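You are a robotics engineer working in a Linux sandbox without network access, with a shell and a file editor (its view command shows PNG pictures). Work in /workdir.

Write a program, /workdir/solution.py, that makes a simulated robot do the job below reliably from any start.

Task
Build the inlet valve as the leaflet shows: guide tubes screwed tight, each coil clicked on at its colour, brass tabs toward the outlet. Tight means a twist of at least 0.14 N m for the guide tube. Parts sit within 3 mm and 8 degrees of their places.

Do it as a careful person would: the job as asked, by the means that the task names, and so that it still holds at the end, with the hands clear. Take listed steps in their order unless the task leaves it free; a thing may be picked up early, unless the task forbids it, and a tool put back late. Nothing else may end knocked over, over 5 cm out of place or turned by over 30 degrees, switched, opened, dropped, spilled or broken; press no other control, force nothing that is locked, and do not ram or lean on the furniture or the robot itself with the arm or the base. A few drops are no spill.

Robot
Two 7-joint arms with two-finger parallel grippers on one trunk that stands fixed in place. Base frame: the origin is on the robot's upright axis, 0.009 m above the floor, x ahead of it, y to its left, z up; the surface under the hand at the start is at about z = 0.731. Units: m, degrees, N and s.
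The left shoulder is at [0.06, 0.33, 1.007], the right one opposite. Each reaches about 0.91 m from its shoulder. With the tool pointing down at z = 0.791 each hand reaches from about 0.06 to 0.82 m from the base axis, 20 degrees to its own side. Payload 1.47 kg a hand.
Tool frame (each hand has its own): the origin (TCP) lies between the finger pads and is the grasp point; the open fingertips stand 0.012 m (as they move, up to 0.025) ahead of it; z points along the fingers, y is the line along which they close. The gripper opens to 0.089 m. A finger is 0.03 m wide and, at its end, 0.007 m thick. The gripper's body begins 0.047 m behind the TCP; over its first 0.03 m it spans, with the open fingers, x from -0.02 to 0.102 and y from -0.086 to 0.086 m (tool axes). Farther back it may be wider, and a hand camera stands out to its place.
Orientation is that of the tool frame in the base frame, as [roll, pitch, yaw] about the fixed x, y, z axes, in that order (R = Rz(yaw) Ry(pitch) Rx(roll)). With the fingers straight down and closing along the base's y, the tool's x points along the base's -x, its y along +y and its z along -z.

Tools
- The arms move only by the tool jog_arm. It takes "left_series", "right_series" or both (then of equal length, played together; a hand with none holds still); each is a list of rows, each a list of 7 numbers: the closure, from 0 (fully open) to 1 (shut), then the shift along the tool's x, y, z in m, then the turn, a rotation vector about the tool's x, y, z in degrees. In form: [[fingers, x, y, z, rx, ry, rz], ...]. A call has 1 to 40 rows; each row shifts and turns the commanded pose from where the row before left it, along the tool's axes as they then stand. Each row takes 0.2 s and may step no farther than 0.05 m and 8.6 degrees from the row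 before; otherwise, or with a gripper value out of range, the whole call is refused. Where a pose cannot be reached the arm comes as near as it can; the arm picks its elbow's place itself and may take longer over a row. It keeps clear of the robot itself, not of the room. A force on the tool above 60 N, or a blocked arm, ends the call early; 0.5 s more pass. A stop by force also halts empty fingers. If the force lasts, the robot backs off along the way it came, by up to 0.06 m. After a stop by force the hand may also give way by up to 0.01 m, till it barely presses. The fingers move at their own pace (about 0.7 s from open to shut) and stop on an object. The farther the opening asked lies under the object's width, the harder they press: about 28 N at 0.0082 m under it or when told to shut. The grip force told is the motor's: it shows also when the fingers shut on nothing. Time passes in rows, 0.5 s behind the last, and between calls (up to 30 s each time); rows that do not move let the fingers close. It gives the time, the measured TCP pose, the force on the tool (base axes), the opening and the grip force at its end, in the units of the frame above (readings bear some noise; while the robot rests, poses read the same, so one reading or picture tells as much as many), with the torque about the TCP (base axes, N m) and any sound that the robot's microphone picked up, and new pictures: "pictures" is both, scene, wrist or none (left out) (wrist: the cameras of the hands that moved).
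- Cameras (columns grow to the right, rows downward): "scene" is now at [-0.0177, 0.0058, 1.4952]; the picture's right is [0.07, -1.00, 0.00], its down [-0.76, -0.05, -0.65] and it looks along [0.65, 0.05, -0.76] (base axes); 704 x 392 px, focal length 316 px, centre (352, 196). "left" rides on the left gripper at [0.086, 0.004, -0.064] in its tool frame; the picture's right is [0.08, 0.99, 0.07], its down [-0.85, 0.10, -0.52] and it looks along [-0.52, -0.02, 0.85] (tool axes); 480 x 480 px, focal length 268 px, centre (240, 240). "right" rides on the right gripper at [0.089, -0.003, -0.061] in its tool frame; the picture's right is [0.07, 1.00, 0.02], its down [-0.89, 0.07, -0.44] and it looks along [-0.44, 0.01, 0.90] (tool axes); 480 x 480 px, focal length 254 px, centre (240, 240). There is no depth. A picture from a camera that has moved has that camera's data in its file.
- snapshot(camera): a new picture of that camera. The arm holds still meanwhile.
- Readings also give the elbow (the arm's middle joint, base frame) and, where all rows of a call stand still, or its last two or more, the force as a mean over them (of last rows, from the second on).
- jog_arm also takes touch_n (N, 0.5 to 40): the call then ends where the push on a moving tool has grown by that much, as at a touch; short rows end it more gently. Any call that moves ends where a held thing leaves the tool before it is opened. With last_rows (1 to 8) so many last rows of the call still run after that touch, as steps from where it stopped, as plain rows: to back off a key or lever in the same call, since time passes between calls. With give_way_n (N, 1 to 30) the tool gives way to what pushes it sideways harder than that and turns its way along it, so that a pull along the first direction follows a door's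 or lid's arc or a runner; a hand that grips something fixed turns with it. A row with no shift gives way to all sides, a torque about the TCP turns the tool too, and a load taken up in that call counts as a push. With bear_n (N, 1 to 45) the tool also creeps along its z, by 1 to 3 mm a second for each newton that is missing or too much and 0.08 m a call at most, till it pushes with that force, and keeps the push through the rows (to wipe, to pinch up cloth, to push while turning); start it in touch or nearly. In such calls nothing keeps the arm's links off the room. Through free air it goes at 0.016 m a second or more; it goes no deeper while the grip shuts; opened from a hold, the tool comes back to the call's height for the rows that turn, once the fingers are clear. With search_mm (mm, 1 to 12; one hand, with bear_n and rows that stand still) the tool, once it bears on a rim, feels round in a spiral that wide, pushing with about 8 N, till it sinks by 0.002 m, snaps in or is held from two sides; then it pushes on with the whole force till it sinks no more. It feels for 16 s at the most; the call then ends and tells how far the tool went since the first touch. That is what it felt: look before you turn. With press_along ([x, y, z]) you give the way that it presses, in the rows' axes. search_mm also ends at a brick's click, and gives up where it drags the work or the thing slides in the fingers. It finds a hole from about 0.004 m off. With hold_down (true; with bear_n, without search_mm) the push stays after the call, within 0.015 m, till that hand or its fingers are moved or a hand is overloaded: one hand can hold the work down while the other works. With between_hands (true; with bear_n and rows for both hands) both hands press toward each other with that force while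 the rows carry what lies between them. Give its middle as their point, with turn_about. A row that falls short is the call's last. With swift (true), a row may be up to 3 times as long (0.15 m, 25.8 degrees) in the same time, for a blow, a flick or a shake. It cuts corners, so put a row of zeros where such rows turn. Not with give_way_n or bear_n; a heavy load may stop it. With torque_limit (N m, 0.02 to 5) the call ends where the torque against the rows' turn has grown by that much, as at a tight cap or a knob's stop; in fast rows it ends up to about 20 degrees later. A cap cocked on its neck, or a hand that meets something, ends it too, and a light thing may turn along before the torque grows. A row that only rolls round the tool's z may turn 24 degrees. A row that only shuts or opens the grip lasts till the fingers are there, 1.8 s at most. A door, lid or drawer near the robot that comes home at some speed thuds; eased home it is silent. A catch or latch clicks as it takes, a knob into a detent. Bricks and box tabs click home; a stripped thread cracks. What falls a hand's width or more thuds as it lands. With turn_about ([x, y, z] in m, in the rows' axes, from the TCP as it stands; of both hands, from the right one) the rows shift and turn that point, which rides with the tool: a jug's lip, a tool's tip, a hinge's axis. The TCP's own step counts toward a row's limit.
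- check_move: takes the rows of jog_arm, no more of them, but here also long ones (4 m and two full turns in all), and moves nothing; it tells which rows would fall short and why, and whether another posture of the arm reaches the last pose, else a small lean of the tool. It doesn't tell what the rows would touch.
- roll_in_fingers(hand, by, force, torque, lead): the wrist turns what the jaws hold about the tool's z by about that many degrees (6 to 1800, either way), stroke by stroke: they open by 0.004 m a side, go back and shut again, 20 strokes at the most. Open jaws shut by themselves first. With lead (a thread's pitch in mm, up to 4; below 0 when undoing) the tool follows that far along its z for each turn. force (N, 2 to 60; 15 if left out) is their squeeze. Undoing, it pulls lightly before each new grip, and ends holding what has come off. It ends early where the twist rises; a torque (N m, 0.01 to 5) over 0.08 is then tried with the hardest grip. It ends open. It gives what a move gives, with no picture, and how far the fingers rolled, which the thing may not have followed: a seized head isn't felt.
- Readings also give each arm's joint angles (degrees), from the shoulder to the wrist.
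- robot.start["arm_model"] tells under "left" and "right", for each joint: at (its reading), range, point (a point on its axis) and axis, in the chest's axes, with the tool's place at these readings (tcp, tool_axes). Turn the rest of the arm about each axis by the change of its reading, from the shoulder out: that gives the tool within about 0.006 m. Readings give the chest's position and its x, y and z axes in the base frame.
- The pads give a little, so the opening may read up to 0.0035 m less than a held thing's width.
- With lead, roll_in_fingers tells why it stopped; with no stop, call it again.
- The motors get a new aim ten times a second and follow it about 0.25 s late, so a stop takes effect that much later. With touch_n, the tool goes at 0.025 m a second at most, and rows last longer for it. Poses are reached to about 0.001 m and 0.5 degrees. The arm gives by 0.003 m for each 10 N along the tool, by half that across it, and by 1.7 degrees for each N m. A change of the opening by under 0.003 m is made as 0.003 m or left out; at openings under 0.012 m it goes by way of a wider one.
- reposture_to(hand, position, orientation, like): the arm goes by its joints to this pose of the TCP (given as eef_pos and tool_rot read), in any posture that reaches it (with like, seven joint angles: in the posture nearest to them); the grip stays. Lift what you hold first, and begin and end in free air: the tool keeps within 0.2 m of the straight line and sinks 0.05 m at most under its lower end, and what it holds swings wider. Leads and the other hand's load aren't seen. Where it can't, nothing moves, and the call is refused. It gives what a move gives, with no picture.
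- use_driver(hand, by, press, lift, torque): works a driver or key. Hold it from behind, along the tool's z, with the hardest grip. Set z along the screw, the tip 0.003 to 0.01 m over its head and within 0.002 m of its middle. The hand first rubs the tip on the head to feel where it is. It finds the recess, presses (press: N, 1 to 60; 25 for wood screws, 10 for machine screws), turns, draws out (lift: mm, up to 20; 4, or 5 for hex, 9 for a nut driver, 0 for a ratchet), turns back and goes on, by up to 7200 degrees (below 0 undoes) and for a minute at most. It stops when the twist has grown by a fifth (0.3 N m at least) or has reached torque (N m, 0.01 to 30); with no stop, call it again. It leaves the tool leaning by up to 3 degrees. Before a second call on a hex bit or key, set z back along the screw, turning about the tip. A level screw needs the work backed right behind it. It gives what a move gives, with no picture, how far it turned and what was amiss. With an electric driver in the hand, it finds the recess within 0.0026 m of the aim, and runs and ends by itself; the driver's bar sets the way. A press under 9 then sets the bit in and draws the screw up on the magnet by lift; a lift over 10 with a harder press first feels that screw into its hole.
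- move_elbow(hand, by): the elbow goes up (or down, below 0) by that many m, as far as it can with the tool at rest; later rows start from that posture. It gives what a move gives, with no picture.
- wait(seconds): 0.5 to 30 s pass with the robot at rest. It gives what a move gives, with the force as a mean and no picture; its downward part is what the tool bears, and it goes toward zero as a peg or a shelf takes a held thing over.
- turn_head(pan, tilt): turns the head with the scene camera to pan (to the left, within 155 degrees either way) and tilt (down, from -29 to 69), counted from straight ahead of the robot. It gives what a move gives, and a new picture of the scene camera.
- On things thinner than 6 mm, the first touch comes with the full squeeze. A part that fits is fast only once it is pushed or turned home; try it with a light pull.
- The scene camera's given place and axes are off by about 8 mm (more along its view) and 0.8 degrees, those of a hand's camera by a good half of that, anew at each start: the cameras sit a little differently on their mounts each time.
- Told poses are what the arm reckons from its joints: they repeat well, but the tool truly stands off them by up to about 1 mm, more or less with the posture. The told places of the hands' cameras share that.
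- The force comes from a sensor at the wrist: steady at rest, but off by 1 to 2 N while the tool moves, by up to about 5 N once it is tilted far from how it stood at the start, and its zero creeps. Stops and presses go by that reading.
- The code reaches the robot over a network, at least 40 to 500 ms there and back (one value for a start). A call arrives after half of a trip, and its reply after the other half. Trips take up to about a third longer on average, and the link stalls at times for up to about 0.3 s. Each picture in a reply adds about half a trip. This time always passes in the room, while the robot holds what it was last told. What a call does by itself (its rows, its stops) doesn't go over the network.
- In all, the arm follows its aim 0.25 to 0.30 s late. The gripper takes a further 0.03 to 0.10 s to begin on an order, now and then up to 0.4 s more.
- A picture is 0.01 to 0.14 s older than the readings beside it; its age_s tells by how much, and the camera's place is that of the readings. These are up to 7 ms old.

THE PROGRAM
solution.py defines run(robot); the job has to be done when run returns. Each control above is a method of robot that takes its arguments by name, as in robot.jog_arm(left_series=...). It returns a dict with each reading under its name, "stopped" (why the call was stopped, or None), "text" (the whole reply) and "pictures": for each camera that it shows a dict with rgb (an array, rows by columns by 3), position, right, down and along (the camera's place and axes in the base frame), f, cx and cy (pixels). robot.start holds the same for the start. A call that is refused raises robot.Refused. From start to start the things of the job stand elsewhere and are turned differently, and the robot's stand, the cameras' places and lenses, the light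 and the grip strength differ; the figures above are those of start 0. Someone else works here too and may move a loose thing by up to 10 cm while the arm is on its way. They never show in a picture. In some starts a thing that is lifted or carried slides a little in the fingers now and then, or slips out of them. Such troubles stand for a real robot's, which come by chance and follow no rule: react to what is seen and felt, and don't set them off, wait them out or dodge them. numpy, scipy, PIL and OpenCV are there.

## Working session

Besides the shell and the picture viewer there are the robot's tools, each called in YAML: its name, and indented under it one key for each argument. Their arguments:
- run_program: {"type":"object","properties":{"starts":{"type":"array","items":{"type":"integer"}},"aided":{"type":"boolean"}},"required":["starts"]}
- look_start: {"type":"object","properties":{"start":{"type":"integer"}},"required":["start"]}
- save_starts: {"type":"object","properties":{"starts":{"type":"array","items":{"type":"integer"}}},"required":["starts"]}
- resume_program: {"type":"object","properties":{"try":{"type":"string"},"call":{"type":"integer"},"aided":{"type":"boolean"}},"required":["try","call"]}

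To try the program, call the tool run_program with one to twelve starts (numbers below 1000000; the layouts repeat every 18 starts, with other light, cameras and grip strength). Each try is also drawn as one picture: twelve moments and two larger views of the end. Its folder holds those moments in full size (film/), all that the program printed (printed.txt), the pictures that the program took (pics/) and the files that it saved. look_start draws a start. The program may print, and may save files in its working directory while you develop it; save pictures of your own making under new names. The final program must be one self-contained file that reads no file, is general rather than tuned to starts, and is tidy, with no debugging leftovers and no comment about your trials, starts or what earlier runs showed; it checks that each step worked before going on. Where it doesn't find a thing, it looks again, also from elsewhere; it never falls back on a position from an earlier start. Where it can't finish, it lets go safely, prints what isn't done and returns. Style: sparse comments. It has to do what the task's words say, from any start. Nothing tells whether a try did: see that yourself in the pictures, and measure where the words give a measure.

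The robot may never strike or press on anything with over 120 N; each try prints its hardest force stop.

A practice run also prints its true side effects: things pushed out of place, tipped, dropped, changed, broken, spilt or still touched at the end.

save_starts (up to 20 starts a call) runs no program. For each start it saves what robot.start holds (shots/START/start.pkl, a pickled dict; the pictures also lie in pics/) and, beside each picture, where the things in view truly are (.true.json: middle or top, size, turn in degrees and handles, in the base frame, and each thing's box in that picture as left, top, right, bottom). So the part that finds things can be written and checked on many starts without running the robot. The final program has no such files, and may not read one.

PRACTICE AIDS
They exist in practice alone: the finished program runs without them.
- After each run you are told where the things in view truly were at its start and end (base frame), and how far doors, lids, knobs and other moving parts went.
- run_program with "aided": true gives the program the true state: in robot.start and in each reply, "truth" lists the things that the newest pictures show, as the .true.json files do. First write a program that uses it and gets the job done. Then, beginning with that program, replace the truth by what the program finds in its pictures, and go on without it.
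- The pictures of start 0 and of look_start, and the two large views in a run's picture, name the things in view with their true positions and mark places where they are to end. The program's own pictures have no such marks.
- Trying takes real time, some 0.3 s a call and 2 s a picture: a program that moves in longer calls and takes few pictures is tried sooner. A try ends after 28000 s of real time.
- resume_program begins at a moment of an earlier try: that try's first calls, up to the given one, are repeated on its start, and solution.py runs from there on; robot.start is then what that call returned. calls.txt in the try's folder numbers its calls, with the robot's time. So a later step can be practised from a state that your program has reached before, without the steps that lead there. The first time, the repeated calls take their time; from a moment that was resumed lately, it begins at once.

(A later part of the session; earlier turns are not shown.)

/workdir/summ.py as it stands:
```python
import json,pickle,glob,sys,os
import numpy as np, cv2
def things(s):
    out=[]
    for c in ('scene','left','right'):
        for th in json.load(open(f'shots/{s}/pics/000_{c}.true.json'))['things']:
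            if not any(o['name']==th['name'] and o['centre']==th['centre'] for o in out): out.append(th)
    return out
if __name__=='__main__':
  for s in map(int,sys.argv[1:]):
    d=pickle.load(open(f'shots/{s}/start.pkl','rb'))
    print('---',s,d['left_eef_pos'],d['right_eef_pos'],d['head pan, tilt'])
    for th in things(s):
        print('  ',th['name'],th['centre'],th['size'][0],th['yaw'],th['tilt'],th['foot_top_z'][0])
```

```bash
cd /workdir && cat src/g_job.py wrap.py dev.py
```

```text
# ---- The job ----

BENCH_MIDDLE = np.array([0.6, 0.0, 0.735])
THREAD_PITCH, THREAD_TURN = 0.0015, 1280
SNUG, TIGHT = 0.06, 0.19
PECKS = [(0, 0), *((r * np.cos(a), r * np.sin(a)) for r in (1.2, 2.4) for a in np.radians((0, 180, 60, 240, 120, 300)))]


class Job:
    def __init__(self, robot):
        self.robot = robot
        self.arms = [Arm(robot, 'left'), Arm(robot, 'right')]
        self.arm = None  # the one at work; the other is parked
        self.held = None  # the part in its fingers, in the tool's frame
        self.bench = self.planner = None

    # -- Getting about --

    def park(self, arm):
        middle = self.bench.valve.pos[1] if self.bench else 0
        goal = Pose(np.array([0.58, middle + arm.side * 0.33, 0.96]), arm.side * 30)
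        if self.bench:
            arm.travel(goal, goal.pos[2], within=0.004)
        if not self.bench or abs(arm.joints[0] + arm.side * arm.bearing(goal.pos)) > 60:
            arm.unfold(replace(goal, psi=np.clip(arm.pose.psi, -90, 90)))

    def use(self, arm):
        if self.arm and self.arm is not arm:
            self.park(self.arm)
        self.arm = arm

    def travel(self, goal, **options):
        self.arm.travel(goal, self.bench.headroom() + (0.06 if self.held else 0.05), **options)

    def in_hand(self):
        pose = self.arm.pose
        return replace(self.held, pos=pose.pos + pose.axes @ self.held.pos, axes=pose.axes @ self.held.axes)

    def carrying_to(self, target):
        axes = target.axes @ self.held.axes.T
        return self.arm.pose_of(target.pos - axes @ self.held.pos, axes)

    # -- Looking --

    def look(self, point, roll, height, opening=FULL_OPENING, tilt=0):
        arm, point = self.arm, level(point, self.bench.table)
        hinge = turn(UP * arm.bearing(point)) @ (0, -1, 0)
        for lean in range(tilt, 31, 3):
            pose = Pose(point, arm.bearing(point) + arm.side * roll, hinge * lean)
            pose = pose.shifted(-pose.axes @ (0.03, 0, height)).at_height(point[2] + height)
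            if arm.reaches(pose):
                break
        pose = arm.drawn_in(pose)
        while self.bench.clearance(pose.pos + hand_points(FULL_OPENING) @ pose.axes.T, self.bench.fixed) < 0.02:
            pose = pose.shifted((-0.01, 0, 0))
        arm.travel(pose, self.bench.headroom() + 0.035, opening=opening, pictures='wrist', within=0.004)
        return arm.view()

    def nearest_arm(self, point):
        return min(self.arms, key=lambda arm: apart(arm.shoulder, point) - 0.05 * (arm is self.arm))

    def scan(self, point, radius=0.14):
        self.use(self.nearest_arm(point))
        rolls = np.array([100, 0, -100]) * (1 if self.arm.joints[6] > 0 else -1)
        self.bench.take_stock([self.look(point, roll, 0.16) for roll in rolls], point, radius)

    def overview(self, stances, places):
        for pan, tilt in ((0, 48), (14, 40), (-14, 56)):
            self.robot.turn_head(pan=pan, tilt=tilt)
            view = View(self.robot.snapshot(camera='scene')['pictures']['scene'])
            thing, score = find(stances, [view], places, spread=(15, 15, 0, 0, 0, 10, 5))
            if score >= SURE:
                return thing
        return None

    def calibrate(self):
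        """Fits the valve, its scale and how the hand cameras sit, from views all round it."""
        bench, shots, matches = self.bench, [], []
        for arm in self.arms:
            self.use(arm)
            arm.camera_error, arm.offset = np.zeros(6), np.zeros(3)
            for roll, height, opening, tilt in ((60, 0.17, 0.089, 0), (130, 0.11, 0.089, 0), (0, 0.11, 0.06, 24),
                                                (-60, 0.1, 0.04, 0), (-130, 0.11, 0.089, 0)):
                view = self.look(bench.valve.pos, roll, height, opening, tilt)
                stances = [Thing(VALVE, np.zeros(3), turn(UP * yaw) @ bench.valve.axes, size)
                           for yaw in range(-6, 7, 2) for size in np.arange(0.84, 1.2, 0.025)]
                seen, score = find(stances, [view], disc(level(bench.valve.pos, bench.table), 0.055, 0.0015),
                                   spread=(5, 5, 5, 1, 1, 5, 3))
                if score < SURE:
                    raise Setback('the valve is not where it seemed to be')
                bench.valve.become(seen)
                shots.append((arm, view, replace(view.hand, shape=finger_outline(arm.width))))
                matches.append(view.match(seen, (), 2))
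        start = Thing(VALVE, level(bench.valve.pos, bench.table), turn(UP * heading(bench.valve.axes[:, 0])))
        camera = {1: slice(10, 16), -1: slice(16, 22)}

        def valves(x):
            for arm, view, _ in shots:
                view.correct(x[camera[arm.side]])
            return [(view, start.moved(x[:7] - arm.side * np.r_[x[7:10], 0, 0, 0, 0]), ()) for arm, view, _ in shots]

        def with_fingers(x):
            return valves(x) + [(view, outline, None) for _, view, outline in shots]

        spread = (20, 20, 20, 0, 0, 5, 5, 1, 1, 1, *(8, 8, 8, 1, 1, 1) * 2)
        x = np.zeros(len(spread))
        for slack in (100, 10, 2):
            x = solve(valves, x, spread, matches, slack)
        x = adjust(with_fingers, x, spread, (6, 4, 3, 2, 1.5))
        valves(x)
        for arm in self.arms:
            arm.camera_error, arm.offset = x[camera[arm.side]], arm.side * x[7:10] * MM
            arm.aim = arm.aim.shifted(arm.offset)
        bench.valve.become(start.moved(x[:7]))
        bench.table = bench.valve.pos[2]
        bench.read_labels([view for _, view, _ in shots])

    def prepare(self):
        for arm in self.arms:
            self.park(arm)
        valve = self.overview(headings(Thing(VALVE, np.zeros(3)), 6), disc(BENCH_MIDDLE, 0.35, 0.005))
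        if not valve:
            raise Setback('the valve is not in sight')
        self.bench = Bench(valve)
        self.planner = Planner(self.bench, self.arms)
        for arm in self.arms:
            self.park(arm)
        leaflet = self.overview([Thing(LEAFLET, np.zeros(3), turn(UP * yaw) @ turn((63, 0, 0)), size)
                                 for yaw in range(-130, -49, 4) for size in (0.94, 1, 1.06)],
                                disc(valve.pos + (0.25, 0, 0), 0.25, 0.008))
        self.bench.fixed = [leaflet] if leaflet else []
        self.calibrate()
        for arm in reversed(self.arms):
            self.use(arm)
            beside = self.bench.valve.pos + (0, arm.side * 0.27, 0)
            stances = headings(Thing(TRAY, np.zeros(3), size=self.bench.valve.size), 2)
            tray, score = find(stances, [self.look(beside, -90, 0.23)], disc(beside, 0.18, 0.003), [self.bench.valve])
            self.scan(tray.pos if score >= SURE else beside)

    # -- Handling --

    def pick(self, thing, way):
        self.use(way.arm)
        arm, bench, width = self.arm, self.bench, jaw_width(thing)
        pose = way.pose(thing)
        over = max(pose.pos[2] + 0.05, *(other.top + 0.036 for other in bench.loose))
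        self.travel(arm.drawn_in(pose.at_height(over)), opening=width + JAW_ROOM, pictures='wrist')
        views = [arm.view()]
        if not bench.confirm(thing, views):
            raise Setback(f'the {thing.name} is not where it was')
        pose = way.pose(thing)
        arm.go(pose.shifted(UP * 0.04))
        if arm.feel(pose.pos[2], 4, step=0.004, rest=3, pictures='wrist'):
            raise Setback(f'the fingers met something beside the {thing.name}')
        if not bench.confirm(thing, [arm.view()], (1, 1, 0, 0, 0, 1, 0)):
            raise Setback(f'the {thing.name} is not between the fingers')
        arm.jog(opening=width - thing.shape.squeeze * MM, rest=4, pictures='wrist')
        if arm.grip < 2 or not -0.005 < arm.width - width < 0.002 or arm.width < 0.002:
            raise Setback(f'the grip on the {thing.name} failed')
        ideal = way.pose(thing)
        self.held = replace(thing, pos=(thing.pos - arm.pose.pos) @ arm.pose.axes * (1, 0, 1),
                            axes=ideal.axes.T @ thing.spun(way.spin).axes)
        bench.loose.remove(thing)
        self.check_hand(arm.view())
        if not arm.jog(arm.aim.shifted(UP * 0.04), step=0.01):
            raise Setback(arm.stopped)

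    def check_hand(self, view):
        fit(self.in_hand(), [view], (), (2, 0.3, 2, 0, 5, 0, 0), axes=self.arm.pose.axes)

    def release(self):
        arm, width = self.arm, jaw_width(self.held)
        arm.jog(opening=width + JAW_ROOM, rest=2)
        self.held, arm.aim = None, replace(arm.aim, pos=arm.pose.pos)
        arm.go(arm.drawn_in(arm.aim.shifted(UP * 0.03)), arm.drawn_in(arm.aim.shifted(UP * 0.06)),
               step=0.015, pictures='wrist', within=0.003)

    def set_down(self, target):
        arm, pose = self.arm, self.carrying_to(target)
        self.travel(pose.shifted(UP * 0.04))
        if not (arm.feel(pose.pos[2] + 0.005, 4, step=0.004) or arm.feel(pose.pos[2] - 0.01, 3)):
            raise Setback('nothing under the part to put it on')
        self.bench.loose.append(self.in_hand())
        self.release()

    def insert(self, side, spin):
        """Brings the held part down into its seat, or to where it has to be screwed or clicked."""
        arm, bench, part = self.arm, self.bench, self.held.shape
        unit = bench.valve.size * MM
        pose = self.carrying_to(bench.seat(part, side).spun(spin))
        self.travel(arm.drawn_in(pose.shifted(UP * (part.entry * unit + 0.03))), pictures='wrist')
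        view = arm.view()
        self.check_hand(view)
        if not bench.track_valve([view], [self.in_hand()]):
            raise Setback('the valve is not where it was')
        pose = self.carrying_to(bench.seat(part, side).spun(spin))
        rest = pose.pos[2] + part.rest * unit
        for peck in PECKS:
            over = pose.shifted(turn(UP * pose.psi) @ (*peck, 0) * MM + UP * (part.entry * unit + 0.005))
            arm.travel(over, over.pos[2] + 0.003, within=0.0007, step=0.01)
            if arm.feel(rest - 0.006, 2.5, step=0.0013) and arm.pose.pos[2] < rest + 0.003:
                return
        raise Setback(f'the {self.held.name} does not go into its seat')

    def tighten(self, pivot):
        arm, at_stop = self.arm, False
        for _ in range(14):
            if arm.torque[2] >= TIGHT:
                return True
            if arm.force[2] < 4:
                arm.jog(arm.aim.shifted(-UP * 0.002), rest=2)
                if arm.torque[2] >= TIGHT:
                    return True
            if at_stop:
                arm.jog(arm.aim.swung(-0.5, pivot), rest=2)
            else:
                at_stop = not arm.jog(arm.aim.swung(-8, pivot), swing=0.7, torque_limit=0.24 - max(arm.torque[2], 0))
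        return arm.torque[2] >= TIGHT

    def screw(self, side):
        arm, bench, tube = self.arm, self.bench, self.in_hand()
        base, width, others = arm.aim, jaw_width(tube), bench.around(tube.pos, 0.13)
        ends = []
        for way in (-6, 6):
            angle = 0
            while True:
                pose = base.swung(angle + way, tube.pos)
                if not arm.reaches(pose) or self.planner.room(pose.shifted(-UP * 0.005), tube, others) < 0.002:
                    break
                angle += way
            ends.append(angle)
        angle = turned = 0
        while turned < 1.6 * THREAD_TURN:
            start = arm.aim.shifted(-UP * 0.0015 * (not turned))
            arc = [start.swung(-a, tube.pos).shifted(-UP * THREAD_PITCH * a / 360)
                   for a in range(0, angle - ends[0] + 1, 6)]
            snug = arm.torque[2] > SNUG or not arm.jog(*arc, torque_limit=SNUG) or arm.torque[2] > SNUG
            turned += start.psi - arm.pose.psi
            arm.jog(opening=width + JAW_ROOM, rest=1)
            arm.aim, now, angle = arm.pose, arm.pose.psi - base.psi, ends[1]
            sunk = base.shifted(-UP * THREAD_PITCH * min(turned, THREAD_TURN) / 360)
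            arm.go(*(sunk.swung(a, tube.pos) for a in [*np.arange(now, angle, 7), angle]), within=0.001)
            arm.jog(opening=width - TUBE.squeeze * MM * (2 if snug else 1), rest=2)
            if snug and self.tighten(tube.pos):
                return
        raise Setback('the guide tube does not get tight')

    def click(self):
        arm = self.arm
        for force, step in ((14, 0.001), (22, 0.001), (31, 0.001), (40, 0.002)):
            if 'heard' in arm.reply:
                return
            arm.feel(arm.pose.pos[2] - 0.038, force, step)
        if 'heard' not in arm.reply and not arm.feel(arm.pose.pos[2] + 0.005, 3.5, 0.0005):
            raise Setback('the coil does not click on')

    def mount(self, side, spin):
        bench, part = self.bench, self.held.shape
        self.insert(side, spin)
        if part is TUBE:
            self.screw(side)
        elif part is COIL:
            self.click()
        self.release()
        bench.mounted.append((part, side))
        views = [self.arm.view()]
        if bench.track_valve(views) or bench.refind_valve(views):
            *others, seat = bench.assembly()
            seen = fit(seat, views, others, (2, 2, 0, 0, 0, 5, 0))
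            if support(seen, views, others) >= SURE and apart(seen.pos, seat.pos) < 0.0015:
                return
        raise Setback(f'the {part.name} does not sit right')

    def step(self, part):
        bench = self.bench
        for _ in range(6):
            sides = [side for side in SIDES if (part, side) not in bench.mounted]
            if not sides:
                return
            thing, take, give, target, side = self.planner.next_move([t for t in bench.loose if t.shape is part], sides)
            self.pick(thing, take)
            if side:
                self.mount(side, give.spin)
            else:
                self.set_down(target.spun(give.spin))


def run(robot):
    job = Job(robot)
    job.prepare()
    for part in STEPS:
        job.step(part)


# ======== practice-only logging ========
import pickle as _pk, sys as _sys, time as _time, traceback as _tb
_out=None; _calls=[]; _truth=[]; _job=[None]; _events=[]
def _log(*a): print(*a,file=_out,flush=True)
def _who(d=2):
    f=_sys._getframe(d); n=[]
    while f and f.f_code.co_name not in('run',):
        c=f.f_code.co_name
        if not c.startswith(('_','<')) and c not in('jog','step','build'): n.append(c)
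        f=f.f_back
    return '.'.join(n[::-1])
def _f(a,k=1,n=1): return '['+' '.join(f'{x*k:.{n}f}' for x in a)+']'
def _vs_truth(t):
    key={'valve body':'body'}.get(t.shape.name,t.name if t.shape is COIL else t.shape.name)
    c=t.world((0,7.5*(t.shape is COIL),t.shape.height/2))
    T=[x for x in _truth if key in x['name']]
    if not T: return ''
    x=min(T,key=lambda x:norm(c-x['centre']))
    return f"dT {_f(c-x['centre'],1000)}"+(f" {wrap(heading(t.axes[:,0])-x['yaw'],t.shape.period):.1f}" if t.shape.period else '')+(f" Ttilt {x['tilt']}" if x['tilt'] else '')
def _pack(t): return t and (t.shape.name,t.pos,t.axes,t.size,t.colour)
class _Robot:
    def __init__(s,r):
        s.r=r; s.start=r.start; s.Refused=r.Refused; s._keep('start',{},r.start)
    def _keep(s,name,kw,r):
        q=dict(r)
        if r.get('pictures'):
            for p in r['pictures'].values(): p['call']=len(_calls)
            q['pictures']={c:{k:v for k,v in p.items() if k!='rgb'} for c,p in r['pictures'].items()}
        _calls.append((name,kw,q))
        if r.get('truth'): _truth[:]=r['truth']
    def __getattr__(s,name):
        def _call(**kw):
            try: r=getattr(s.r,name)(**kw)
            except s.Refused as e:
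                _log('REFUSED',name,e); _calls.append((name,kw,str(e))); raise
            s._keep(name,kw,r); h=kw.get('hand') or ('left' if 'left_series' in kw else 'right' if 'right_series' in kw else None)
            if h:
                x=[l[:75] for l in r['text'].split('\n') if not l.startswith(('chest','head','left_','right_','t:','left joints','right joints'))]
                _log(len(_calls)-1,h[0],_who(),r['t'],_f(r[h+'_eef_pos'],1000),'j',_f(r[h+'_joint angles'],1,0),'F',_f(r[h+'_contact_force']),'Tz',r[h+'_torque'][2],'w',round(r[h+'_grip_width']*1000,1),r[h+'_grasp_force'],*[l.replace('the force on the tool changed by as much','FORCE') for l in x])
            return r
        return _call
_View=View.__init__
def _view(s,picture,*a,**k): _View(s,picture,*a,**k); s.call=picture.get('call')
View.__init__=_view
def _vp(views): return [(v.call,v.eye,v.axes) for v in views]
_support,_fit,_find=support,fit,find
def support(thing,views,others=()):
    q=_support(thing,views,others); w=_who()
    if 'find' not in w.split('.'):
        _log('    SUP',w,thing.name,f'{q:.2f}',_f(thing.pos,1000),_vs_truth(thing)); _events.append(('sup',w,_pack(thing),q,_vp(views)))
    return q
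def fit(thing,views,others=(),spread=ON_FLOOR,reaches=(3,2,1.5),axes=np.eye(3)):
    t=_fit(thing,views,others,spread,reaches,axes); w=_who()
    if 'find' not in w.split('.'):
        _log('    FIT',w,t.name,'d',_f((t.pos-thing.pos)@axes,1000),_f(turn_vector(t.axes@thing.axes.T)@axes),f'{_support(thing,views,others):.2f} {_support(t,views,others):.2f}',_vs_truth(t) if 'hand' in w else '')
        if 'hand' in w: _events.append(('fit',w,_pack(t),0,_vp(views)))
    return t
def find(stances,views,*a,**k):
    t0=_time.process_time(); t,q=_find(stances,views,*a,**k)
    _log('    FIND',_who(),stances[0].name,f'{q:.2f}',*((_f(t.pos,1000),f'tilt {t.tilt:.0f} s {t.size:.3f}',_vs_truth(t)) if t else ()),f'{_time.process_time()-t0:.1f}s'); _events.append(('find',_who(),_pack(t),q,_vp(views)))
    return t,q
_next=Planner.next_move
def _next_move(s,*a):
    t0=_time.process_time(); m=_next(s,*a); thing,take,give,target,side=m
    _log('PLAN',thing.name,take.arm.name,'side',side,'tilt',take.grip.tilt,'hold',take.grip.hold,'cost %.1f %.1f'%(take.cost,give.cost),'roll %.0f %.0f'%(take.arm.roll(take.pose(thing)),take.arm.roll(give.pose(target))),f'{_time.process_time()-t0:.1f}s')
    return m
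Planner.next_move=_next_move
def _sb(s,*a): Exception.__init__(s,*a); _log('SETBACK',_who(),*a)
Setback.__init__=_sb
_cal=Job.calibrate
def _calibrate(s):
    _cal(s); _log('CAL',*[_f(a.camera_error,1,2) for a in s.arms],_f(s.arms[0].offset,1000,2),'s %.4f'%s.bench.valve.size,_vs_truth(s.bench.valve),'hot',s.bench.hot_side)
Job.calibrate=_calibrate
_run=run
def run(robot):
    global _out
    _out=open('out.txt','w')
    try: _run(_Robot(robot))
    except Exception as e:
        _log(_tb.format_exc()); print('FAILED',repr(e))
    finally: _pk.dump(dict(calls=_calls,events=_events),open('log.pkl','wb'))
import sys,pickle,glob,os,json,time
for f in sorted(glob.glob('/workdir/src/*.py')): exec(compile(open(f).read(),f,'exec'))
from util import montage, load
def overlay(v,things,others=(),zoom=3,centre=None,r=None,gam=0.8,text=''):
    im=(255*(v.rgb/255.)**gam).astype(np.uint8)
    if centre is None: o=np.zeros(2); size=(im.shape[1]*zoom,im.shape[0]*zoom)
    else: o=v.project(np.array(centre))-r; size=(2*r*zoom,2*r*zoom)
    M=np.array([[zoom,0,zoom*(0.5-o[0])-0.5],[0,zoom,zoom*(0.5-o[1])-0.5]])
    im=cv2.warpAffine(im,M,(int(size[0]),int(size[1])),flags=cv2.INTER_CUBIC)
    for t in things:
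        P,n=v.outline(t,[x for x in others if x is not t])
        for u in (v.project(t.world(P))-o)*zoom:
            cv2.circle(im,(int(u[0]*16-8),int(u[1]*16-8)),10,(255,0,255),-1,cv2.LINE_AA,4)
    if v.hand: im=im[::-1,::-1].copy()
    cv2.putText(im,text,(3,14),0,0.45,(255,255,0),1,cv2.LINE_AA)
    return im
np.set_printoptions(precision=2,suppress=True,linewidth=200)
```

```bash
cd /workdir && cat util.py t2.py && cat src/*.py wrap.py > solution.py && python -c "import solution"
```

```text
import json, numpy as np, cv2, glob, os, pickle
def load(path):
    j=json.load(open(path.replace('.png','.json')))
    p={k:(np.array(v) if isinstance(v,list) else v) for k,v in j.items()}
    p['rgb']=cv2.imread(path)[:,:,::-1].copy()
    return p
def ray(p,u,v):
    return p['along']+p['right']*(u-p['cx'])/p['f']+p['down']*(v-p['cy'])/p['f']
def onz(p,u,v,z):
    d=ray(p,u,v); return p['position']+d*(z-p['position'][2])/d[2]
def proj(p,X):
    d=np.asarray(X)-p['position']; w=d@p['along']
    return np.stack([p['cx']+p['f']*(d@p['right'])/w,p['cy']+p['f']*(d@p['down'])/w],-1)
def montage(ims,cols,out,scale=1):
    h=max(i.shape[0] for i in ims); w=max(i.shape[1] for i in ims)
    rows=(len(ims)+cols-1)//cols
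    M=np.zeros((rows*h,cols*w,3),np.uint8)
    for k,i in enumerate(ims):
        if i.ndim==2: i=np.dstack([i]*3)
        M[k//cols*h:k//cols*h+i.shape[0],k%cols*w:k%cols*w+i.shape[1]]=i
    if scale!=1: M=cv2.resize(M,None,fx=scale,fy=scale,interpolation=cv2.INTER_CUBIC if scale>1 else cv2.INTER_AREA)
    cv2.imwrite(out,M[:,:,::-1])
def rect(p,c,yaw,half,res,z):
    n=int(2*half/res); g=(np.arange(n)-n/2+0.5)*res
    X,Y=np.meshgrid(g,-g); a=np.radians(yaw)
    P=np.stack([c[0]+X*np.cos(a)-Y*np.sin(a),c[1]+X*np.sin(a)+Y*np.cos(a),0*X+z],-1)
    uv=(proj(p,P)-0.5).astype(np.float32)
    return cv2.remap(p['rgb'],uv[...,0],uv[...,1],cv2.INTER_CUBIC)
def grid(im,half,res,step=0.01):
    im=im.copy(); n=im.shape[0]
    for k in range(-int(half/step),int(half/step)+1):
        q=int(n/2+k*step/res)
        if 0<=q<n:
            col=(255,255,0) if k==0 else (0,255,255)
            im[q,::4]=col; im[::4,q]=col
    return im
def crop(p,X,r=40,z=6,gain=1):
    u,v=proj(p,X); M=np.array([[-z,0,z*(u+r)],[0,-z,z*(v+r)]],float)
    return np.clip(cv2.warpAffine(p['rgb'],M,(2*r*z,2*r*z),flags=cv2.INTER_CUBIC)*float(gain),0,255).astype(np.uint8)
from dev import *
import summ
class R: pass
SH={'filter screen':FILTER,'diaphragm':DIAPHRAGM,'plunger':PLUNGER,'guide tube':TUBE,'red coil':COIL,'blue coil':COIL,'white parts tray':TRAY,'beige parts tray':TRAY}
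def world(s):
    T=[]
    for k in (s,s+18,s+36,s+54,s+72,s+90):
        if os.path.exists(f'shots/{k}'):
            for t in summ.things(k):
                if not any(o['name']==t['name'] and apart(np.array(o['centre']),np.array(t['centre']))<0.02 for o in T): T.append(t)
    V=[t for t in T if 'body' in t['name']][0]; z=V['size'][0]/0.17
    b=Bench(Thing(VALVE,level(V['centre'],V['foot_top_z'][0]),turn(UP*V['yaw']),z)); b.hot_side=-1
    for t in T:
        if t['name'] in SH:
            sh=SH[t['name']]; th=Thing(sh,level(t['centre'],b.table+(0.004 if sh is not TRAY else 0)),turn(UP*t['yaw']),z,t['name'].split()[0] if sh is COIL else getattr(sh,'colours',[''])[0])
            if sh is COIL: th.pos=th.world((0,-7.5,0))
            b.loose.append(th)
    r=R(); r.start=pickle.load(open(f'shots/{s}/start.pkl','rb'))
    return b,Planner(b,[Arm(r,'left'),Arm(r,'right')])
if __name__=='__main__':
  for s in range(18):
    b,p=world(s); out=[]; t0=time.time()
    for part in STEPS:
        for _ in range(5):
            th=[t for t in b.loose if t.shape is part]
            if not th: break
            try: t,take,give,target,side=p.next_move(th,[x for x in SIDES if (part,x) not in b.mounted])
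            except Setback as e: out.append('FAIL '+part.name); break
            out.append(f"{part.name[0]}{take.arm.name[0].upper()}{'*' if not side else ''}{take.grip.tilt or ''}{'^' if take.grip.hold>part.hold else ''}({take.cost:.0f},{give.cost:.0f})")
            b.loose.remove(t)
            if side: b.mounted.append((part,side))
            else: b.loose.append(target)
    print(s,' '.join(out),round(time.time()-t0))
```

run_program:
  starts: [5]
  aided: true

```text
start 5: the program ran to its end; ended at 323 s after 79 calls; force stops 0; side effects: none; picture: runs/015_start5/film.png
truly, at the start (base frame, m): inlet valve body middle [0.636, 0.025, 0.758], turned -107.0 degrees; diaphragm middle [0.603, 0.295, 0.748], turned 166.0 degrees; plunger middle [0.581, 0.272, 0.752], turned -164.0 degrees; filter screen middle [0.578, 0.21, 0.75], turned -25.0 degrees; diaphragm middle [0.587, -0.186, 0.748], turned -33.0 degrees; plunger middle [0.58, -0.234, 0.752], turned -50.0 degrees; filter screen middle [0.604, -0.299, 0.75], turned 91.0 degrees; guide tube middle [0.677, 0.283, 0.767], turned 118.0 degrees; red coil middle [0.675, 0.195, 0.753], turned 62.0 degrees; guide tube middle [0.663, -0.173, 0.767], turned -121.0 degrees; blue coil middle [0.658, -0.299, 0.753], turned 29.0 degrees; beige parts tray middle [0.63, -0.25, 0.741], turned -86.0 degrees
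truly, at the end (base frame, m): inlet valve body middle [0.636, 0.025, 0.758], turned -107.0 degrees; diaphragm middle [0.668, 0.057, 0.787], turned 107.0 degrees; plunger middle [0.581, 0.272, 0.752], turned -164.0 degrees; filter screen middle [0.589, -0.003, 0.772], turned -107.0 degrees; diaphragm middle [0.647, -0.02, 0.785], turned -19.0 degrees; plunger middle [0.58, -0.234, 0.752], turned -50.0 degrees; filter screen middle [0.612, 0.074, 0.772], turned 74.0 degrees; guide tube middle [0.677, 0.283, 0.767], turned 118.0 degrees; red coil middle [0.675, 0.195, 0.753], turned 62.0 degrees; guide tube middle [0.663, -0.173, 0.767], turned -121.0 degrees; blue coil middle [0.658, -0.299, 0.753], turned 29.0 degrees; beige parts tray middle [0.63, -0.25, 0.741], turned -86.0 degrees; white parts tray middle [0.64, 0.254, 0.741], turned -87.0 degrees; valve leaflet middle [0.934, -0.044, 0.865], turned -86.0 degrees
FAILED Setback('the diaphragm does not sit right')
```

```bash
cd /workdir && cat runs/015_start5/out.txt | cut -c1-210
```

```text
1 l prepare.park.unfold 2.0 [580.2 329.3 959.8] j [2 10 -2 106 0 64 90] F [-0.1 0.1 0.1] Tz -0.01 w 88.8 0.1
2 r prepare.park.unfold 4.7 [579.8 -330.2 959.7] j [0 10 0 106 -0 64 -90] F [0.0 0.1 -0.1] Tz 0.0 w 88.8 0.0
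    FIND prepare.overview valve body 0.59 [633.9 23.0 735.0] tilt 0 s 1.048 dT [-2.1 -2.0 1.6] -0.0 3.8s
5 l prepare.park.travel.go 13.9 [580.1 354.2 960.2] j [-3 10 1 106 0 64 27] F [0.2 0.0 -0.1] Tz -0.01 w 88.8 0.1
6 r prepare.park.travel.go 18.8 [580.4 -307.3 960.2] j [9 10 -7 106 1 64 31] F [-0.2 -0.2 -0.2] Tz 0.0 w 88.8 0.0
    FIND prepare.overview leaflet 0.79 [847.2 -54.8 735.0] tilt 63 s 1.054  1.0s
9 l prepare.calibrate.look.travel.go 25.4 [608.5 7.5 906.6] j [24 36 10 77 -6 68 66] F [-0.3 0.1 -0.2] Tz -0.01 w 88.8 0.1
    FIND prepare.calibrate valve body 0.87 [632.9 27.8 735.7] tilt 0 s 1.022 dT [-3.0 2.7 1.7] -0.5 1.6s
10 l prepare.calibrate.look.travel.go 30.8 [639.9 -0.7 845.9] j [32 47 -4 69 3 64 130] F [0.1 0.2 -0.1] Tz 0.0 w 88.8 0.0
    FIND prepare.calibrate valve body 0.88 [632.6 23.6 734.0] tilt 0 s 1.031 dT [-3.2 -1.3 0.3] -0.5 1.4s
11 l prepare.calibrate.look.travel.go 38.4 [568.7 57.5 845.7] j [9 19 18 125 -20 13 14] F [-0.2 -0.1 0.0] Tz 0.02 w 59.9 0.1
    FIND prepare.calibrate valve body 0.85 [635.7 28.5 737.7] tilt 1 s 1.009 dT [-0.4 3.4 3.4] -0.3 1.2s
12 l prepare.calibrate.look.travel.go 44.0 [634.9 58.8 836.2] j [3 44 31 81 -24 61 -49] F [-0.2 0.0 0.2] Tz -0.01 w 40.0 0.1
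    FIND prepare.calibrate valve body 0.83 [638.5 25.9 735.8] tilt 0 s 1.019 dT [2.3 0.9 1.8] -0.5 1.4s
13 l prepare.calibrate.look.travel.go 49.7 [666.1 38.2 846.2] j [3 55 41 65 -34 71 -117] F [-0.2 0.1 0.0] Tz -0.01 w 88.8 0.0
    FIND prepare.calibrate valve body 0.84 [637.0 22.4 735.7] tilt 1 s 1.020 dT [1.0 -2.4 1.7] -0.5 1.3s
14 l prepare.calibrate.use.park.travel.go 58.3 [580.7 353.1 960.1] j [-17 10 15 106 -3 64 29] F [-0.4 0.1 0.1] Tz -0.01 w 88.8 0.1
15 r prepare.calibrate.look.travel.go 62.1 [609.2 37.1 906.0] j [32 42 3 67 -2 71 63] F [-0.1 0.0 -0.2] Tz -0.01 w 88.8 0.0
    FIND prepare.calibrate valve body 0.78 [637.4 21.5 734.3] tilt 0 s 1.059 dT [1.5 -3.4 1.2] 0.3 1.3s
16 r prepare.calibrate.look.travel.go 67.2 [641.1 51.4 845.9] j [38 55 -9 54 8 71 129] F [-0.2 0.1 -0.1] Tz -0.01 w 88.8 0.0
    FIND prepare.calibrate valve body 0.83 [633.2 22.6 733.5] tilt 0 s 1.077 dT [-2.7 -2.3 0.8] 0.4 1.6s
17 r prepare.calibrate.look.travel.go 75.0 [571.4 -14.4 846.3] j [17 22 14 120 -15 15 11] F [-0.6 0.1 0.3] Tz -0.03 w 59.9 0.1
    FIND prepare.calibrate valve body 0.86 [638.4 24.3 737.3] tilt 0 s 1.056 dT [2.3 -0.6 4.1] 0.3 1.5s
18 r prepare.calibrate.look.travel.go 81.0 [637.7 -5.3 835.3] j [13 49 25 72 -21 64 -52] F [-0.3 -0.1 -0.4] Tz -0.01 w 40.0 0.0
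    FIND prepare.calibrate valve body 0.83 [636.9 28.6 735.6] tilt 0 s 1.068 dT [0.9 3.6 2.7] 0.4 1.4s
19 r prepare.calibrate.look.travel.go 86.7 [664.5 20.3 845.5] j [14 61 35 51 -30 75 -120] F [-0.2 -0.2 -0.1] Tz 0.0 w 88.8 0.1
    FIND prepare.calibrate valve body 0.87 [632.8 27.7 735.1] tilt 0 s 1.068 dT [-3.2 2.7 2.2] 0.4 1.5s
CAL [1.28 -1.08 1.06 0.06 0.63 -0.57] [-1.67 0.80 10.57 0.13 -0.27 0.00] [0.01 -0.08 -0.25] s 1.0232 dT [-0.6 0.2 -0.5] 0.3 hot -1
20 r prepare.look.travel.go 92.7 [639.2 -274.1 963.4] j [-19 25 31 89 -13 70 -85] F [0.0 0.0 0.1] Tz -0.01 w 88.8 0.0
    FIND prepare tray 0.78 [628.9 -250.1 733.5] tilt 0 s 1.023 dT [-1.1 -0.1 -0.5] 0.5 4.9s
21 r prepare.scan.look.travel.go 100.2 [637.4 -278.2 893.2] j [-20 28 31 96 -16 60 -92] F [-0.4 -0.2 0.0] Tz -0.01 w 88.8 0.0
22 r prepare.scan.look.travel.go 104.9 [598.5 -254.1 893.2] j [-6 19 16 106 -6 56 4] F [-0.3 -0.3 -0.1] Tz 0.0 w 88.8 0.1
23 r prepare.scan.look.travel.go 109.7 [628.9 -219.9 893.5] j [10 25 1 97 -0 58 103] F [-0.2 -0.2 0.0] Tz -0.02 w 88.8 0.0
    FIND prepare.scan.take_stock tray 0.77 [629.3 -250.2 733.4] tilt 0 s 1.023 dT [-0.7 -0.2 -0.6] 0.5 8.6s
    FIND prepare.scan.take_stock tray 0.23 [626.5 -180.5 733.2] tilt 0 s 1.023 dT [-3.5 69.5 -0.8] 0.4 9.0s
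    FIND prepare.scan.take_stock red coil 0.00 1.6s
    FIND prepare.scan.take_stock blue coil 0.61 [661.3 -305.9 737.4] tilt 0 s 1.023 dT [-0.4 -0.2 -0.3] 0.3 2.2s
    FIND prepare.scan.take_stock grey guide tube 0.56 [662.7 -173.0 737.1] tilt 0 s 1.023 dT [-0.3 0.0 -1.3] 0.5s
    FIND prepare.scan.take_stock grey guide tube 0.12 [589.2 -253.3 736.6] tilt 0 s 1.023 dT [-73.8 -80.3 -1.8] 0.6s
    FIND prepare.scan.take_stock green filter screen 0.49 [603.9 -299.5 737.6] tilt 0 s 1.023 dT [-0.1 -0.5 -0.2] -1.5 1.1s
    FIND prepare.scan.take_stock green filter screen 0.00 0.8s
    FIND prepare.scan.take_stock black diaphragm 0.79 [586.1 -185.8 737.1] tilt 0 s 1.023 dT [-0.9 0.2 -1.2] 0.2s
    FIND prepare.scan.take_stock black diaphragm 0.00 0.1s
    FIND prepare.scan.take_stock plunger 0.59 [579.2 -234.0 737.2] tilt 0 s 1.023 dT [-0.8 -0.0 -0.4] 0.3s
    FIND prepare.scan.take_stock plunger 0.19 [681.7 -317.0 737.2] tilt 0 s 1.023 dT [101.7 -83.0 -0.5] 0.3s
24 r prepare.use.park.travel.go 139.0 [578.9 -304.5 959.6] j [-1 10 4 106 -1 64 33] F [-0.1 0.1 -0.3] Tz -0.01 w 88.8 0.0
25 l prepare.look.travel.go 144.2 [637.9 326.0 962.7] j [-25 24 31 90 -13 70 -85] F [-0.4 0.4 0.0] Tz 0.0 w 88.8 0.2
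    FIND prepare tray 0.84 [639.7 253.6 733.5] tilt 0 s 1.023 dT [-0.3 -1.4 -0.5] 0.6 5.9s
26 l prepare.scan.look.travel.go 152.8 [649.3 282.9 893.1] j [-22 31 32 93 -18 62 -92] F [0.0 0.3 0.2] Tz 0.0 w 88.8 0.1
27 l prepare.scan.look.travel.go 157.5 [610.1 258.5 893.4] j [-8 21 17 103 -7 57 4] F [0.0 0.5 0.1] Tz -0.01 w 88.8 0.1
28 l prepare.scan.look.travel.go 162.3 [641.1 224.6 893.2] j [7 27 4 93 -2 60 104] F [-0.1 0.6 0.2] Tz 0.0 w 88.8 0.0
    FIND prepare.scan.take_stock tray 0.85 [639.9 254.1 733.6] tilt 0 s 1.023 dT [-0.1 -0.9 -0.4] 0.6 8.4s
    FIND prepare.scan.take_stock red coil 0.68 [681.8 191.3 737.2] tilt 0 s 1.023 dT [0.0 -0.1 -0.5] -0.3 2.2s
    FIND prepare.scan.take_stock grey guide tube 0.56 [676.2 282.6 737.2] tilt 0 s 1.023 dT [-0.8 -0.4 -1.2] 0.5s
    FIND prepare.scan.take_stock green filter screen 0.58 [577.7 208.9 737.1] tilt 0 s 1.023 dT [-0.3 -1.1 -0.7] 4.3 0.9s
    FIND prepare.scan.take_stock black diaphragm 0.82 [602.5 295.0 737.4] tilt 0 s 1.023 dT [-0.5 0.0 -0.8] 0.2s
    FIND prepare.scan.take_stock plunger 0.48 [581.0 272.0 737.6] tilt 0 s 1.023 dT [0.0 0.0 -0.1] 0.3s
PLAN green filter screen right side -1 tilt 0 hold 15.5 cost 2.4 3.6 roll 86 37 0.2s
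29 l pick.use.park.travel.go 179.0 [580.4 356.3 959.6] j [-8 10 5 106 -1 64 27] F [-0.2 0.6 0.1] Tz 0.0 w 88.8 0.0
30 r pick.travel.travel.go 184.6 [603.6 -298.7 830.8] j [-14 25 19 110 -10 47 -79] F [-0.1 0.2 -0.2] Tz -0.01 w 14.8 0.1
    FIT pick.confirm green filter screen d [0.5 0.1 0.0] [0.0 0.0 -0.4] 0.43 0.57 
    SUP pick.confirm green filter screen 0.57 [604.5 -299.4 737.6] dT [0.5 -0.4 -0.2] -1.8
31 r pick.go 186.5 [603.8 -298.8 817.7] j [-14 26 19 110 -11 46 -78] F [-0.5 0.2 -0.2] Tz 0.0 w 14.8 0.0
32 r pick.feel 190.1 [603.8 -299.0 778.8] j [-13 30 17 111 -13 41 -77] F [-0.5 0.0 -0.1] Tz -0.01 w 14.8 0.1
    FIT pick.confirm green filter screen d [0.2 0.1 0.0] [0.0 0.0 -0.7] 0.46 0.48 
    SUP pick.confirm green filter screen 0.48 [604.7 -299.3 737.6] dT [0.7 -0.3 -0.2] -2.5
33 r pick 192.0 [603.8 -299.0 778.9] j [-13 30 17 111 -13 41 -77] F [-0.5 0.0 -0.1] Tz -0.01 w 4.1 25.5
    FIT pick.check_hand green filter screen d [-1.3 0.1 0.8] [-0.0 -0.8 0.0] 0.14 0.19 dT [-0.0 -1.4 -1.1] 0.2 Ttilt 1
34 r pick 194.0 [603.4 -298.8 818.4] j [-14 26 19 110 -11 46 -78] F [-0.6 0.2 -0.5] Tz 0.0 w 4.1 25.9
35 r mount.insert.travel.travel.go 198.0 [610.3 75.5 842.6] j [26 52 19 62 -16 68 -30] F [-0.3 0.1 -0.1] Tz -0.01 w 4.1 25.3
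36 r mount.insert.travel.travel.go 199.8 [611.4 73.6 840.3] j [26 52 19 62 -16 68 -30] F [-0.3 -0.1 -0.3] Tz -0.01 w 4.1 25.7
    FIT mount.insert.check_hand green filter screen d [-1.9 0.3 0.1] [-0.0 -3.2 -0.0] 0.05 0.31 dT [-0.7 -0.8 -0.9] -0.5 Ttilt 1
    SUP mount.insert.track_valve valve body 0.84 [635.7 25.2 733.7] dT [-0.3 0.2 -0.3] 0.3
37 r mount.insert.travel.go 202.6 [612.0 73.9 815.2] j [26 54 18 63 -16 65 -30] F [-0.2 0.1 0.0] Tz -0.01 w 4.1 25.8
38 r mount.insert.feel 206.6 [612.3 74.0 800.0] j [26 55 18 63 -16 63 -30] F [-0.3 -0.1 0.4] Tz -0.01 w 4.1 25.5 stopped in row 16 (right hand): FORCE as
39 r mount.release 208.0 [612.3 74.0 800.0] j [26 55 18 63 -16 63 -30] F [-0.2 0.1 -0.2] Tz -0.01 w 14.8 0.1
40 r mount.release.go 210.8 [612.3 73.5 860.0] j [26 52 19 60 -15 70 -31] F [-0.2 0.0 -0.2] Tz 0.0 w 14.8 0.1
    SUP mount.track_valve valve body 0.81 [635.7 25.2 733.6] dT [-0.3 0.2 -0.3] 0.3
    FIT mount green filter screen d [0.5 0.1 0.0] [0.0 0.0 -1.4] 0.44 0.49 
    SUP mount green filter screen 0.49 [612.3 74.1 759.2] dT [0.3 0.1 -0.6] -2.1
PLAN green filter screen left side 1 tilt 0 hold 15.5 cost 4.0 4.1 roll -7 -75 0.2s
41 r pick.use.park.travel.go 216.2 [579.4 -305.5 958.8] j [4 10 -2 107 0 63 32] F [-0.4 0.0 -0.1] Tz -0.01 w 14.8 0.2
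42 l pick.travel.travel.go 220.2 [577.8 209.4 831.5] j [-1 22 15 113 -7 46 -3] F [-0.1 0.5 0.3] Tz 0.0 w 15.2 0.0
    FIT pick.confirm green filter screen d [0.2 0.6 0.0] [0.0 0.0 -4.5] 0.40 0.49 
    SUP pick.confirm green filter screen 0.49 [577.9 209.6 737.1] dT [-0.1 -0.4 -0.7] -0.1
43 l pick.go 222.3 [578.6 210.1 818.4] j [-1 23 15 113 -8 44 -7] F [-0.1 0.6 0.2] Tz 0.0 w 15.2 0.0
44 l pick.feel 225.8 [578.4 209.6 778.8] j [-0 28 14 114 -10 39 -6] F [0.0 0.4 0.2] Tz 0.01 w 15.2 0.0
    FIT pick.confirm green filter screen d [-0.2 0.2 0.0] [0.0 0.0 0.5] 0.44 0.46 
    SUP pick.confirm green filter screen 0.46 [577.6 209.7 737.1] dT [-0.4 -0.3 -0.7] 0.4
45 l pick 227.9 [578.5 209.6 778.8] j [-0 28 14 114 -10 39 -6] F [-0.2 0.4 0.2] Tz 0.01 w 4.1 25.6
    FIT pick.check_hand green filter screen d [-1.1 0.0 0.3] [0.0 -2.2 0.0] 0.13 0.17 dT [-1.1 0.1 -1.1] -0.3 Ttilt 1
46 l pick 229.8 [577.9 209.5 818.9] j [-1 23 15 113 -8 44 -7] F [-0.2 0.3 -0.2] Tz 0.0 w 4.1 26.0
47 l mount.insert.travel.travel.go 234.0 [587.6 -3.3 843.4] j [10 40 30 86 -22 59 -62] F [-0.2 0.4 0.3] Tz 0.0 w 4.1 25.3
48 l mount.insert.travel.travel.go 235.9 [589.0 -3.1 841.2] j [10 41 30 86 -22 59 -62] F [0.0 0.4 0.0] Tz 0.0 w 4.1 25.8
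    FIT mount.insert.check_hand green filter screen d [-1.4 0.1 0.0] [0.0 -5.3 0.0] 0.16 0.26 dT [0.5 1.0 -1.4] 0.0 Ttilt 1
    SUP mount.insert.track_valve valve body 0.84 [635.6 25.3 733.0] dT [-0.4 0.3 -1.0] 0.3
49 l mount.insert.travel.go 238.7 [588.3 -2.9 815.7] j [10 43 29 87 -23 56 -62] F [0.1 0.4 0.2] Tz 0.0 w 4.1 25.9
50 l mount.insert.feel 242.5 [588.8 -3.1 800.2] j [11 44 28 87 -24 54 -61] F [-0.1 1.3 0.0] Tz 0.0 w 4.1 26.4 stopped in row 15 (left hand): FORCE as 
51 l mount.release 244.4 [588.8 -3.1 800.2] j [11 44 28 87 -24 54 -61] F [0.2 0.7 0.2] Tz 0.0 w 14.8 0.0
52 l mount.release.go 247.2 [588.0 -3.2 860.3] j [10 39 30 85 -21 61 -63] F [-0.3 0.4 -0.2] Tz 0.0 w 14.8 0.0
    SUP mount.track_valve valve body 0.81 [635.7 25.0 732.9] dT [-0.3 0.0 -1.0] 0.4
    FIT mount green filter screen d [0.1 -0.3 0.0] [0.0 0.0 0.1] 0.49 0.50 
    SUP mount green filter screen 0.50 [589.1 -3.0 758.5] dT [0.1 -0.0 -1.3] 0.5
PLAN black diaphragm right side 1 tilt 0 hold 12.5 cost 1.5 2.9 roll -0 1 1.8s
53 l pick.use.park.travel.go 255.2 [581.4 355.6 958.1] j [-8 10 6 106 -1 64 27] F [0.1 0.5 -0.2] Tz -0.01 w 14.8 0.1
54 r pick.travel.travel.go 258.6 [586.6 -186.5 829.0] j [9 24 7 110 -4 46 3] F [-0.4 0.0 -0.3] Tz -0.01 w 25.9 0.1
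    FIT pick.confirm black diaphragm d [0.1 -0.3 0.0] [0.0 0.0 0.0] 0.66 0.72 
    SUP pick.confirm black diaphragm 0.72 [586.2 -186.1 737.1] dT [-0.8 -0.1 -1.2]
55 r pick.go 260.6 [586.6 -186.2 813.9] j [9 26 7 110 -4 44 3] F [-0.4 -0.2 -0.2] Tz -0.01 w 25.9 0.0
56 r pick.feel 264.1 [586.5 -186.3 774.4] j [9 30 6 111 -5 39 3] F [-0.5 0.2 -0.3] Tz -0.01 w 25.9 0.1
    FIT pick.confirm black diaphragm d [-0.5 -0.3 0.0] [0.0 0.0 -0.0] 0.44 0.54 
    SUP pick.confirm black diaphragm 0.54 [585.6 -186.4 737.1] dT [-1.4 -0.4 -1.2]
57 r pick 266.1 [586.7 -186.1 774.8] j [9 30 6 111 -5 39 3] F [-0.2 0.7 0.6] Tz -0.01 w 13.3 3.6
    FIT pick.check_hand black diaphragm d [-2.7 0.1 2.4] [-0.0 -0.7 -0.0] 0.30 0.43 dT [-3.9 -1.0 -3.6]
58 r pick 268.0 [586.8 -186.4 814.3] j [9 25 7 110 -4 44 3] F [-0.3 0.0 -0.5] Tz 0.0 w 13.3 3.1
59 r mount.insert.travel.travel.go 271.1 [647.1 -19.5 849.3] j [21 46 11 71 -9 64 4] F [-0.4 0.2 -0.3] Tz -0.01 w 13.3 3.2
    FIT mount.insert.check_hand black diaphragm d [-3.9 -0.0 3.5] [-0.0 -1.7 0.0] 0.18 0.40 dT [-5.0 -2.8 -4.3]
    SUP mount.insert.track_valve valve body 0.77 [635.6 24.9 733.7] dT [-0.4 -0.1 -0.2] 0.3
60 r mount.insert.travel.go 273.9 [646.5 -19.1 824.5] j [21 47 10 72 -9 61 4] F [-0.5 0.1 -0.4] Tz -0.01 w 13.3 2.9
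61 r mount.insert.feel 277.1 [646.4 -19.6 811.4] j [21 48 10 73 -9 59 4] F [-0.8 0.0 -0.2] Tz 0.0 w 13.3 3.2 stopped in row 12 (right hand): FORCE as
62 r mount.release 278.5 [646.5 -19.6 811.4] j [21 48 10 73 -9 59 4] F [-0.6 0.0 -0.4] Tz -0.01 w 25.9 0.0
63 r mount.release.go 281.1 [646.5 -20.1 871.8] j [21 44 11 70 -8 67 4] F [-0.4 -0.1 -0.2] Tz 0.0 w 25.9 0.0
    SUP mount.track_valve valve body 0.73 [635.4 24.7 733.6] dT [-0.6 -0.3 -0.4] 0.3
    FIT mount black diaphragm d [0.8 0.2 0.0] [0.0 0.0 -0.0] 0.44 0.57 
    SUP mount black diaphragm 0.57 [646.3 -19.8 774.5] dT [-0.7 0.2 -0.7]
PLAN black diaphragm left side -1 tilt 0 hold 12.5 cost 1.6 2.9 roll 34 -7 1.1s
64 r pick.use.park.travel.go 286.4 [579.7 -305.5 958.5] j [6 10 -3 107 0 63 32] F [-0.5 -0.1 -0.5] Tz -0.01 w 25.9 0.0
65 l pick.travel.travel.go 289.4 [603.6 294.6 829.3] j [-3 24 7 110 -3 46 35] F [0.0 0.6 0.2] Tz 0.01 w 25.9 0.0
66 l pick.travel.travel.go 291.3 [602.9 295.5 830.6] j [-2 24 6 110 -4 47 37] F [0.2 0.8 0.3] Tz -0.01 w 25.9 0.1
    FIT pick.confirm black diaphragm d [0.1 0.1 0.0] [0.0 0.0 0.1] 0.74 0.74 
    SUP pick.confirm black diaphragm 0.74 [602.6 295.1 737.4] dT [-0.4 0.1 -0.8]
67 l pick.go 293.3 [603.3 295.7 815.0] j [-2 25 6 110 -4 45 37] F [0.1 0.6 0.3] Tz 0.0 w 25.9 0.0
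68 l pick.feel 296.9 [603.0 295.0 775.2] j [-2 30 6 111 -4 40 37] F [0.1 0.7 0.4] Tz 0.0 w 25.9 0.0
    FIT pick.confirm black diaphragm d [0.2 0.0 0.0] [0.0 0.0 0.0] 0.55 0.56 
    SUP pick.confirm black diaphragm 0.56 [602.8 295.2 737.4] dT [-0.2 0.2 -0.8]
69 l pick 298.9 [603.0 295.2 775.4] j [-2 30 6 111 -4 40 37] F [0.0 0.4 0.2] Tz -0.01 w 13.3 3.0
    FIT pick.check_hand black diaphragm d [-3.5 0.1 2.8] [-0.0 -1.1 0.0] 0.34 0.45 dT [-2.9 -1.8 -3.6]
70 l pick 300.8 [603.3 295.8 815.7] j [-2 25 6 110 -4 45 37] F [0.1 0.6 0.0] Tz -0.01 w 13.3 2.8
71 l mount.insert.travel.travel.go 304.4 [669.8 57.0 849.8] j [13 48 18 68 -14 66 -0] F [0.1 0.5 0.2] Tz -0.01 w 13.3 3.0
    FIT mount.insert.check_hand black diaphragm d [-4.7 0.6 3.8] [0.0 -1.0 -0.0] 0.31 0.51 dT [-4.5 1.8 -4.2]
    SUP mount.insert.track_valve valve body 0.82 [635.8 24.9 733.6] dT [-0.2 -0.1 -0.3] 0.4
72 l mount.insert.travel.go 307.1 [670.0 57.1 825.1] j [13 49 18 70 -15 63 0] F [0.2 0.5 0.2] Tz 0.0 w 13.3 2.4
73 l mount.insert.travel.go 308.9 [669.7 57.1 824.6] j [13 49 18 70 -15 63 0] F [0.0 0.7 0.1] Tz 0.0 w 13.3 3.1
74 l mount.insert.feel 311.5 [669.4 57.4 816.7] j [13 50 18 70 -15 62 0] F [0.1 0.6 0.1] Tz 0.0 w 13.3 2.7 stopped in row 9 (left hand): FORCE as w
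75 l mount.insert.travel.go 313.9 [670.9 56.1 824.2] j [13 50 18 69 -15 63 0] F [0.3 0.4 0.1] Tz 0.0 w 13.3 2.9
76 l mount.insert.travel.go 315.7 [669.6 56.1 824.8] j [13 50 18 70 -15 63 0] F [0.1 0.5 -0.2] Tz 0.0 w 13.3 2.6
77 l mount.insert.feel 318.5 [669.6 56.4 814.4] j [13 50 17 70 -15 62 0] F [-0.2 0.7 0.6] Tz -0.01 w 13.3 2.9 stopped in row 10 (left hand): FORCE as 
78 l mount.release 319.9 [669.6 56.4 814.4] j [13 50 17 70 -15 62 0] F [0.0 0.5 0.2] Tz 0.0 w 25.9 0.0
79 l mount.release.go 322.6 [669.9 56.0 874.6] j [13 47 18 66 -14 69 -0] F [0.2 0.3 0.0] Tz -0.01 w 25.9 0.1
    SUP mount.track_valve valve body 0.74 [635.8 24.7 733.5] dT [-0.2 -0.3 -0.5] 0.3
    FIT mount black diaphragm d [-0.0 0.3 0.0] [0.0 0.0 -0.0] 0.30 0.31 
    SUP mount black diaphragm 0.31 [668.8 56.8 774.4] dT [0.8 -0.2 -2.8] Ttilt 14
SETBACK mount the diaphragm does not sit right
Traceback (most recent call last):
  File "solution.py", line 1224, in run
    try: _run(_Robot(robot))
         ~~~~^^^^^^^^^^^^^^^
  File "solution.py", line 1144, in run
    job.step(part)
    ~~~~~~~~^^^^^^
  File "solution.py", line 1135, in step
    self.mount(side, give.spin)
    ~~~~~~~~~~^^^^^^^^^^^^^^^^^
  File "solution.py", line 1124, in mount
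    raise Setback(f'the {part.name} does not sit right')
<run_path>.Setback: the diaphragm does not sit right
```

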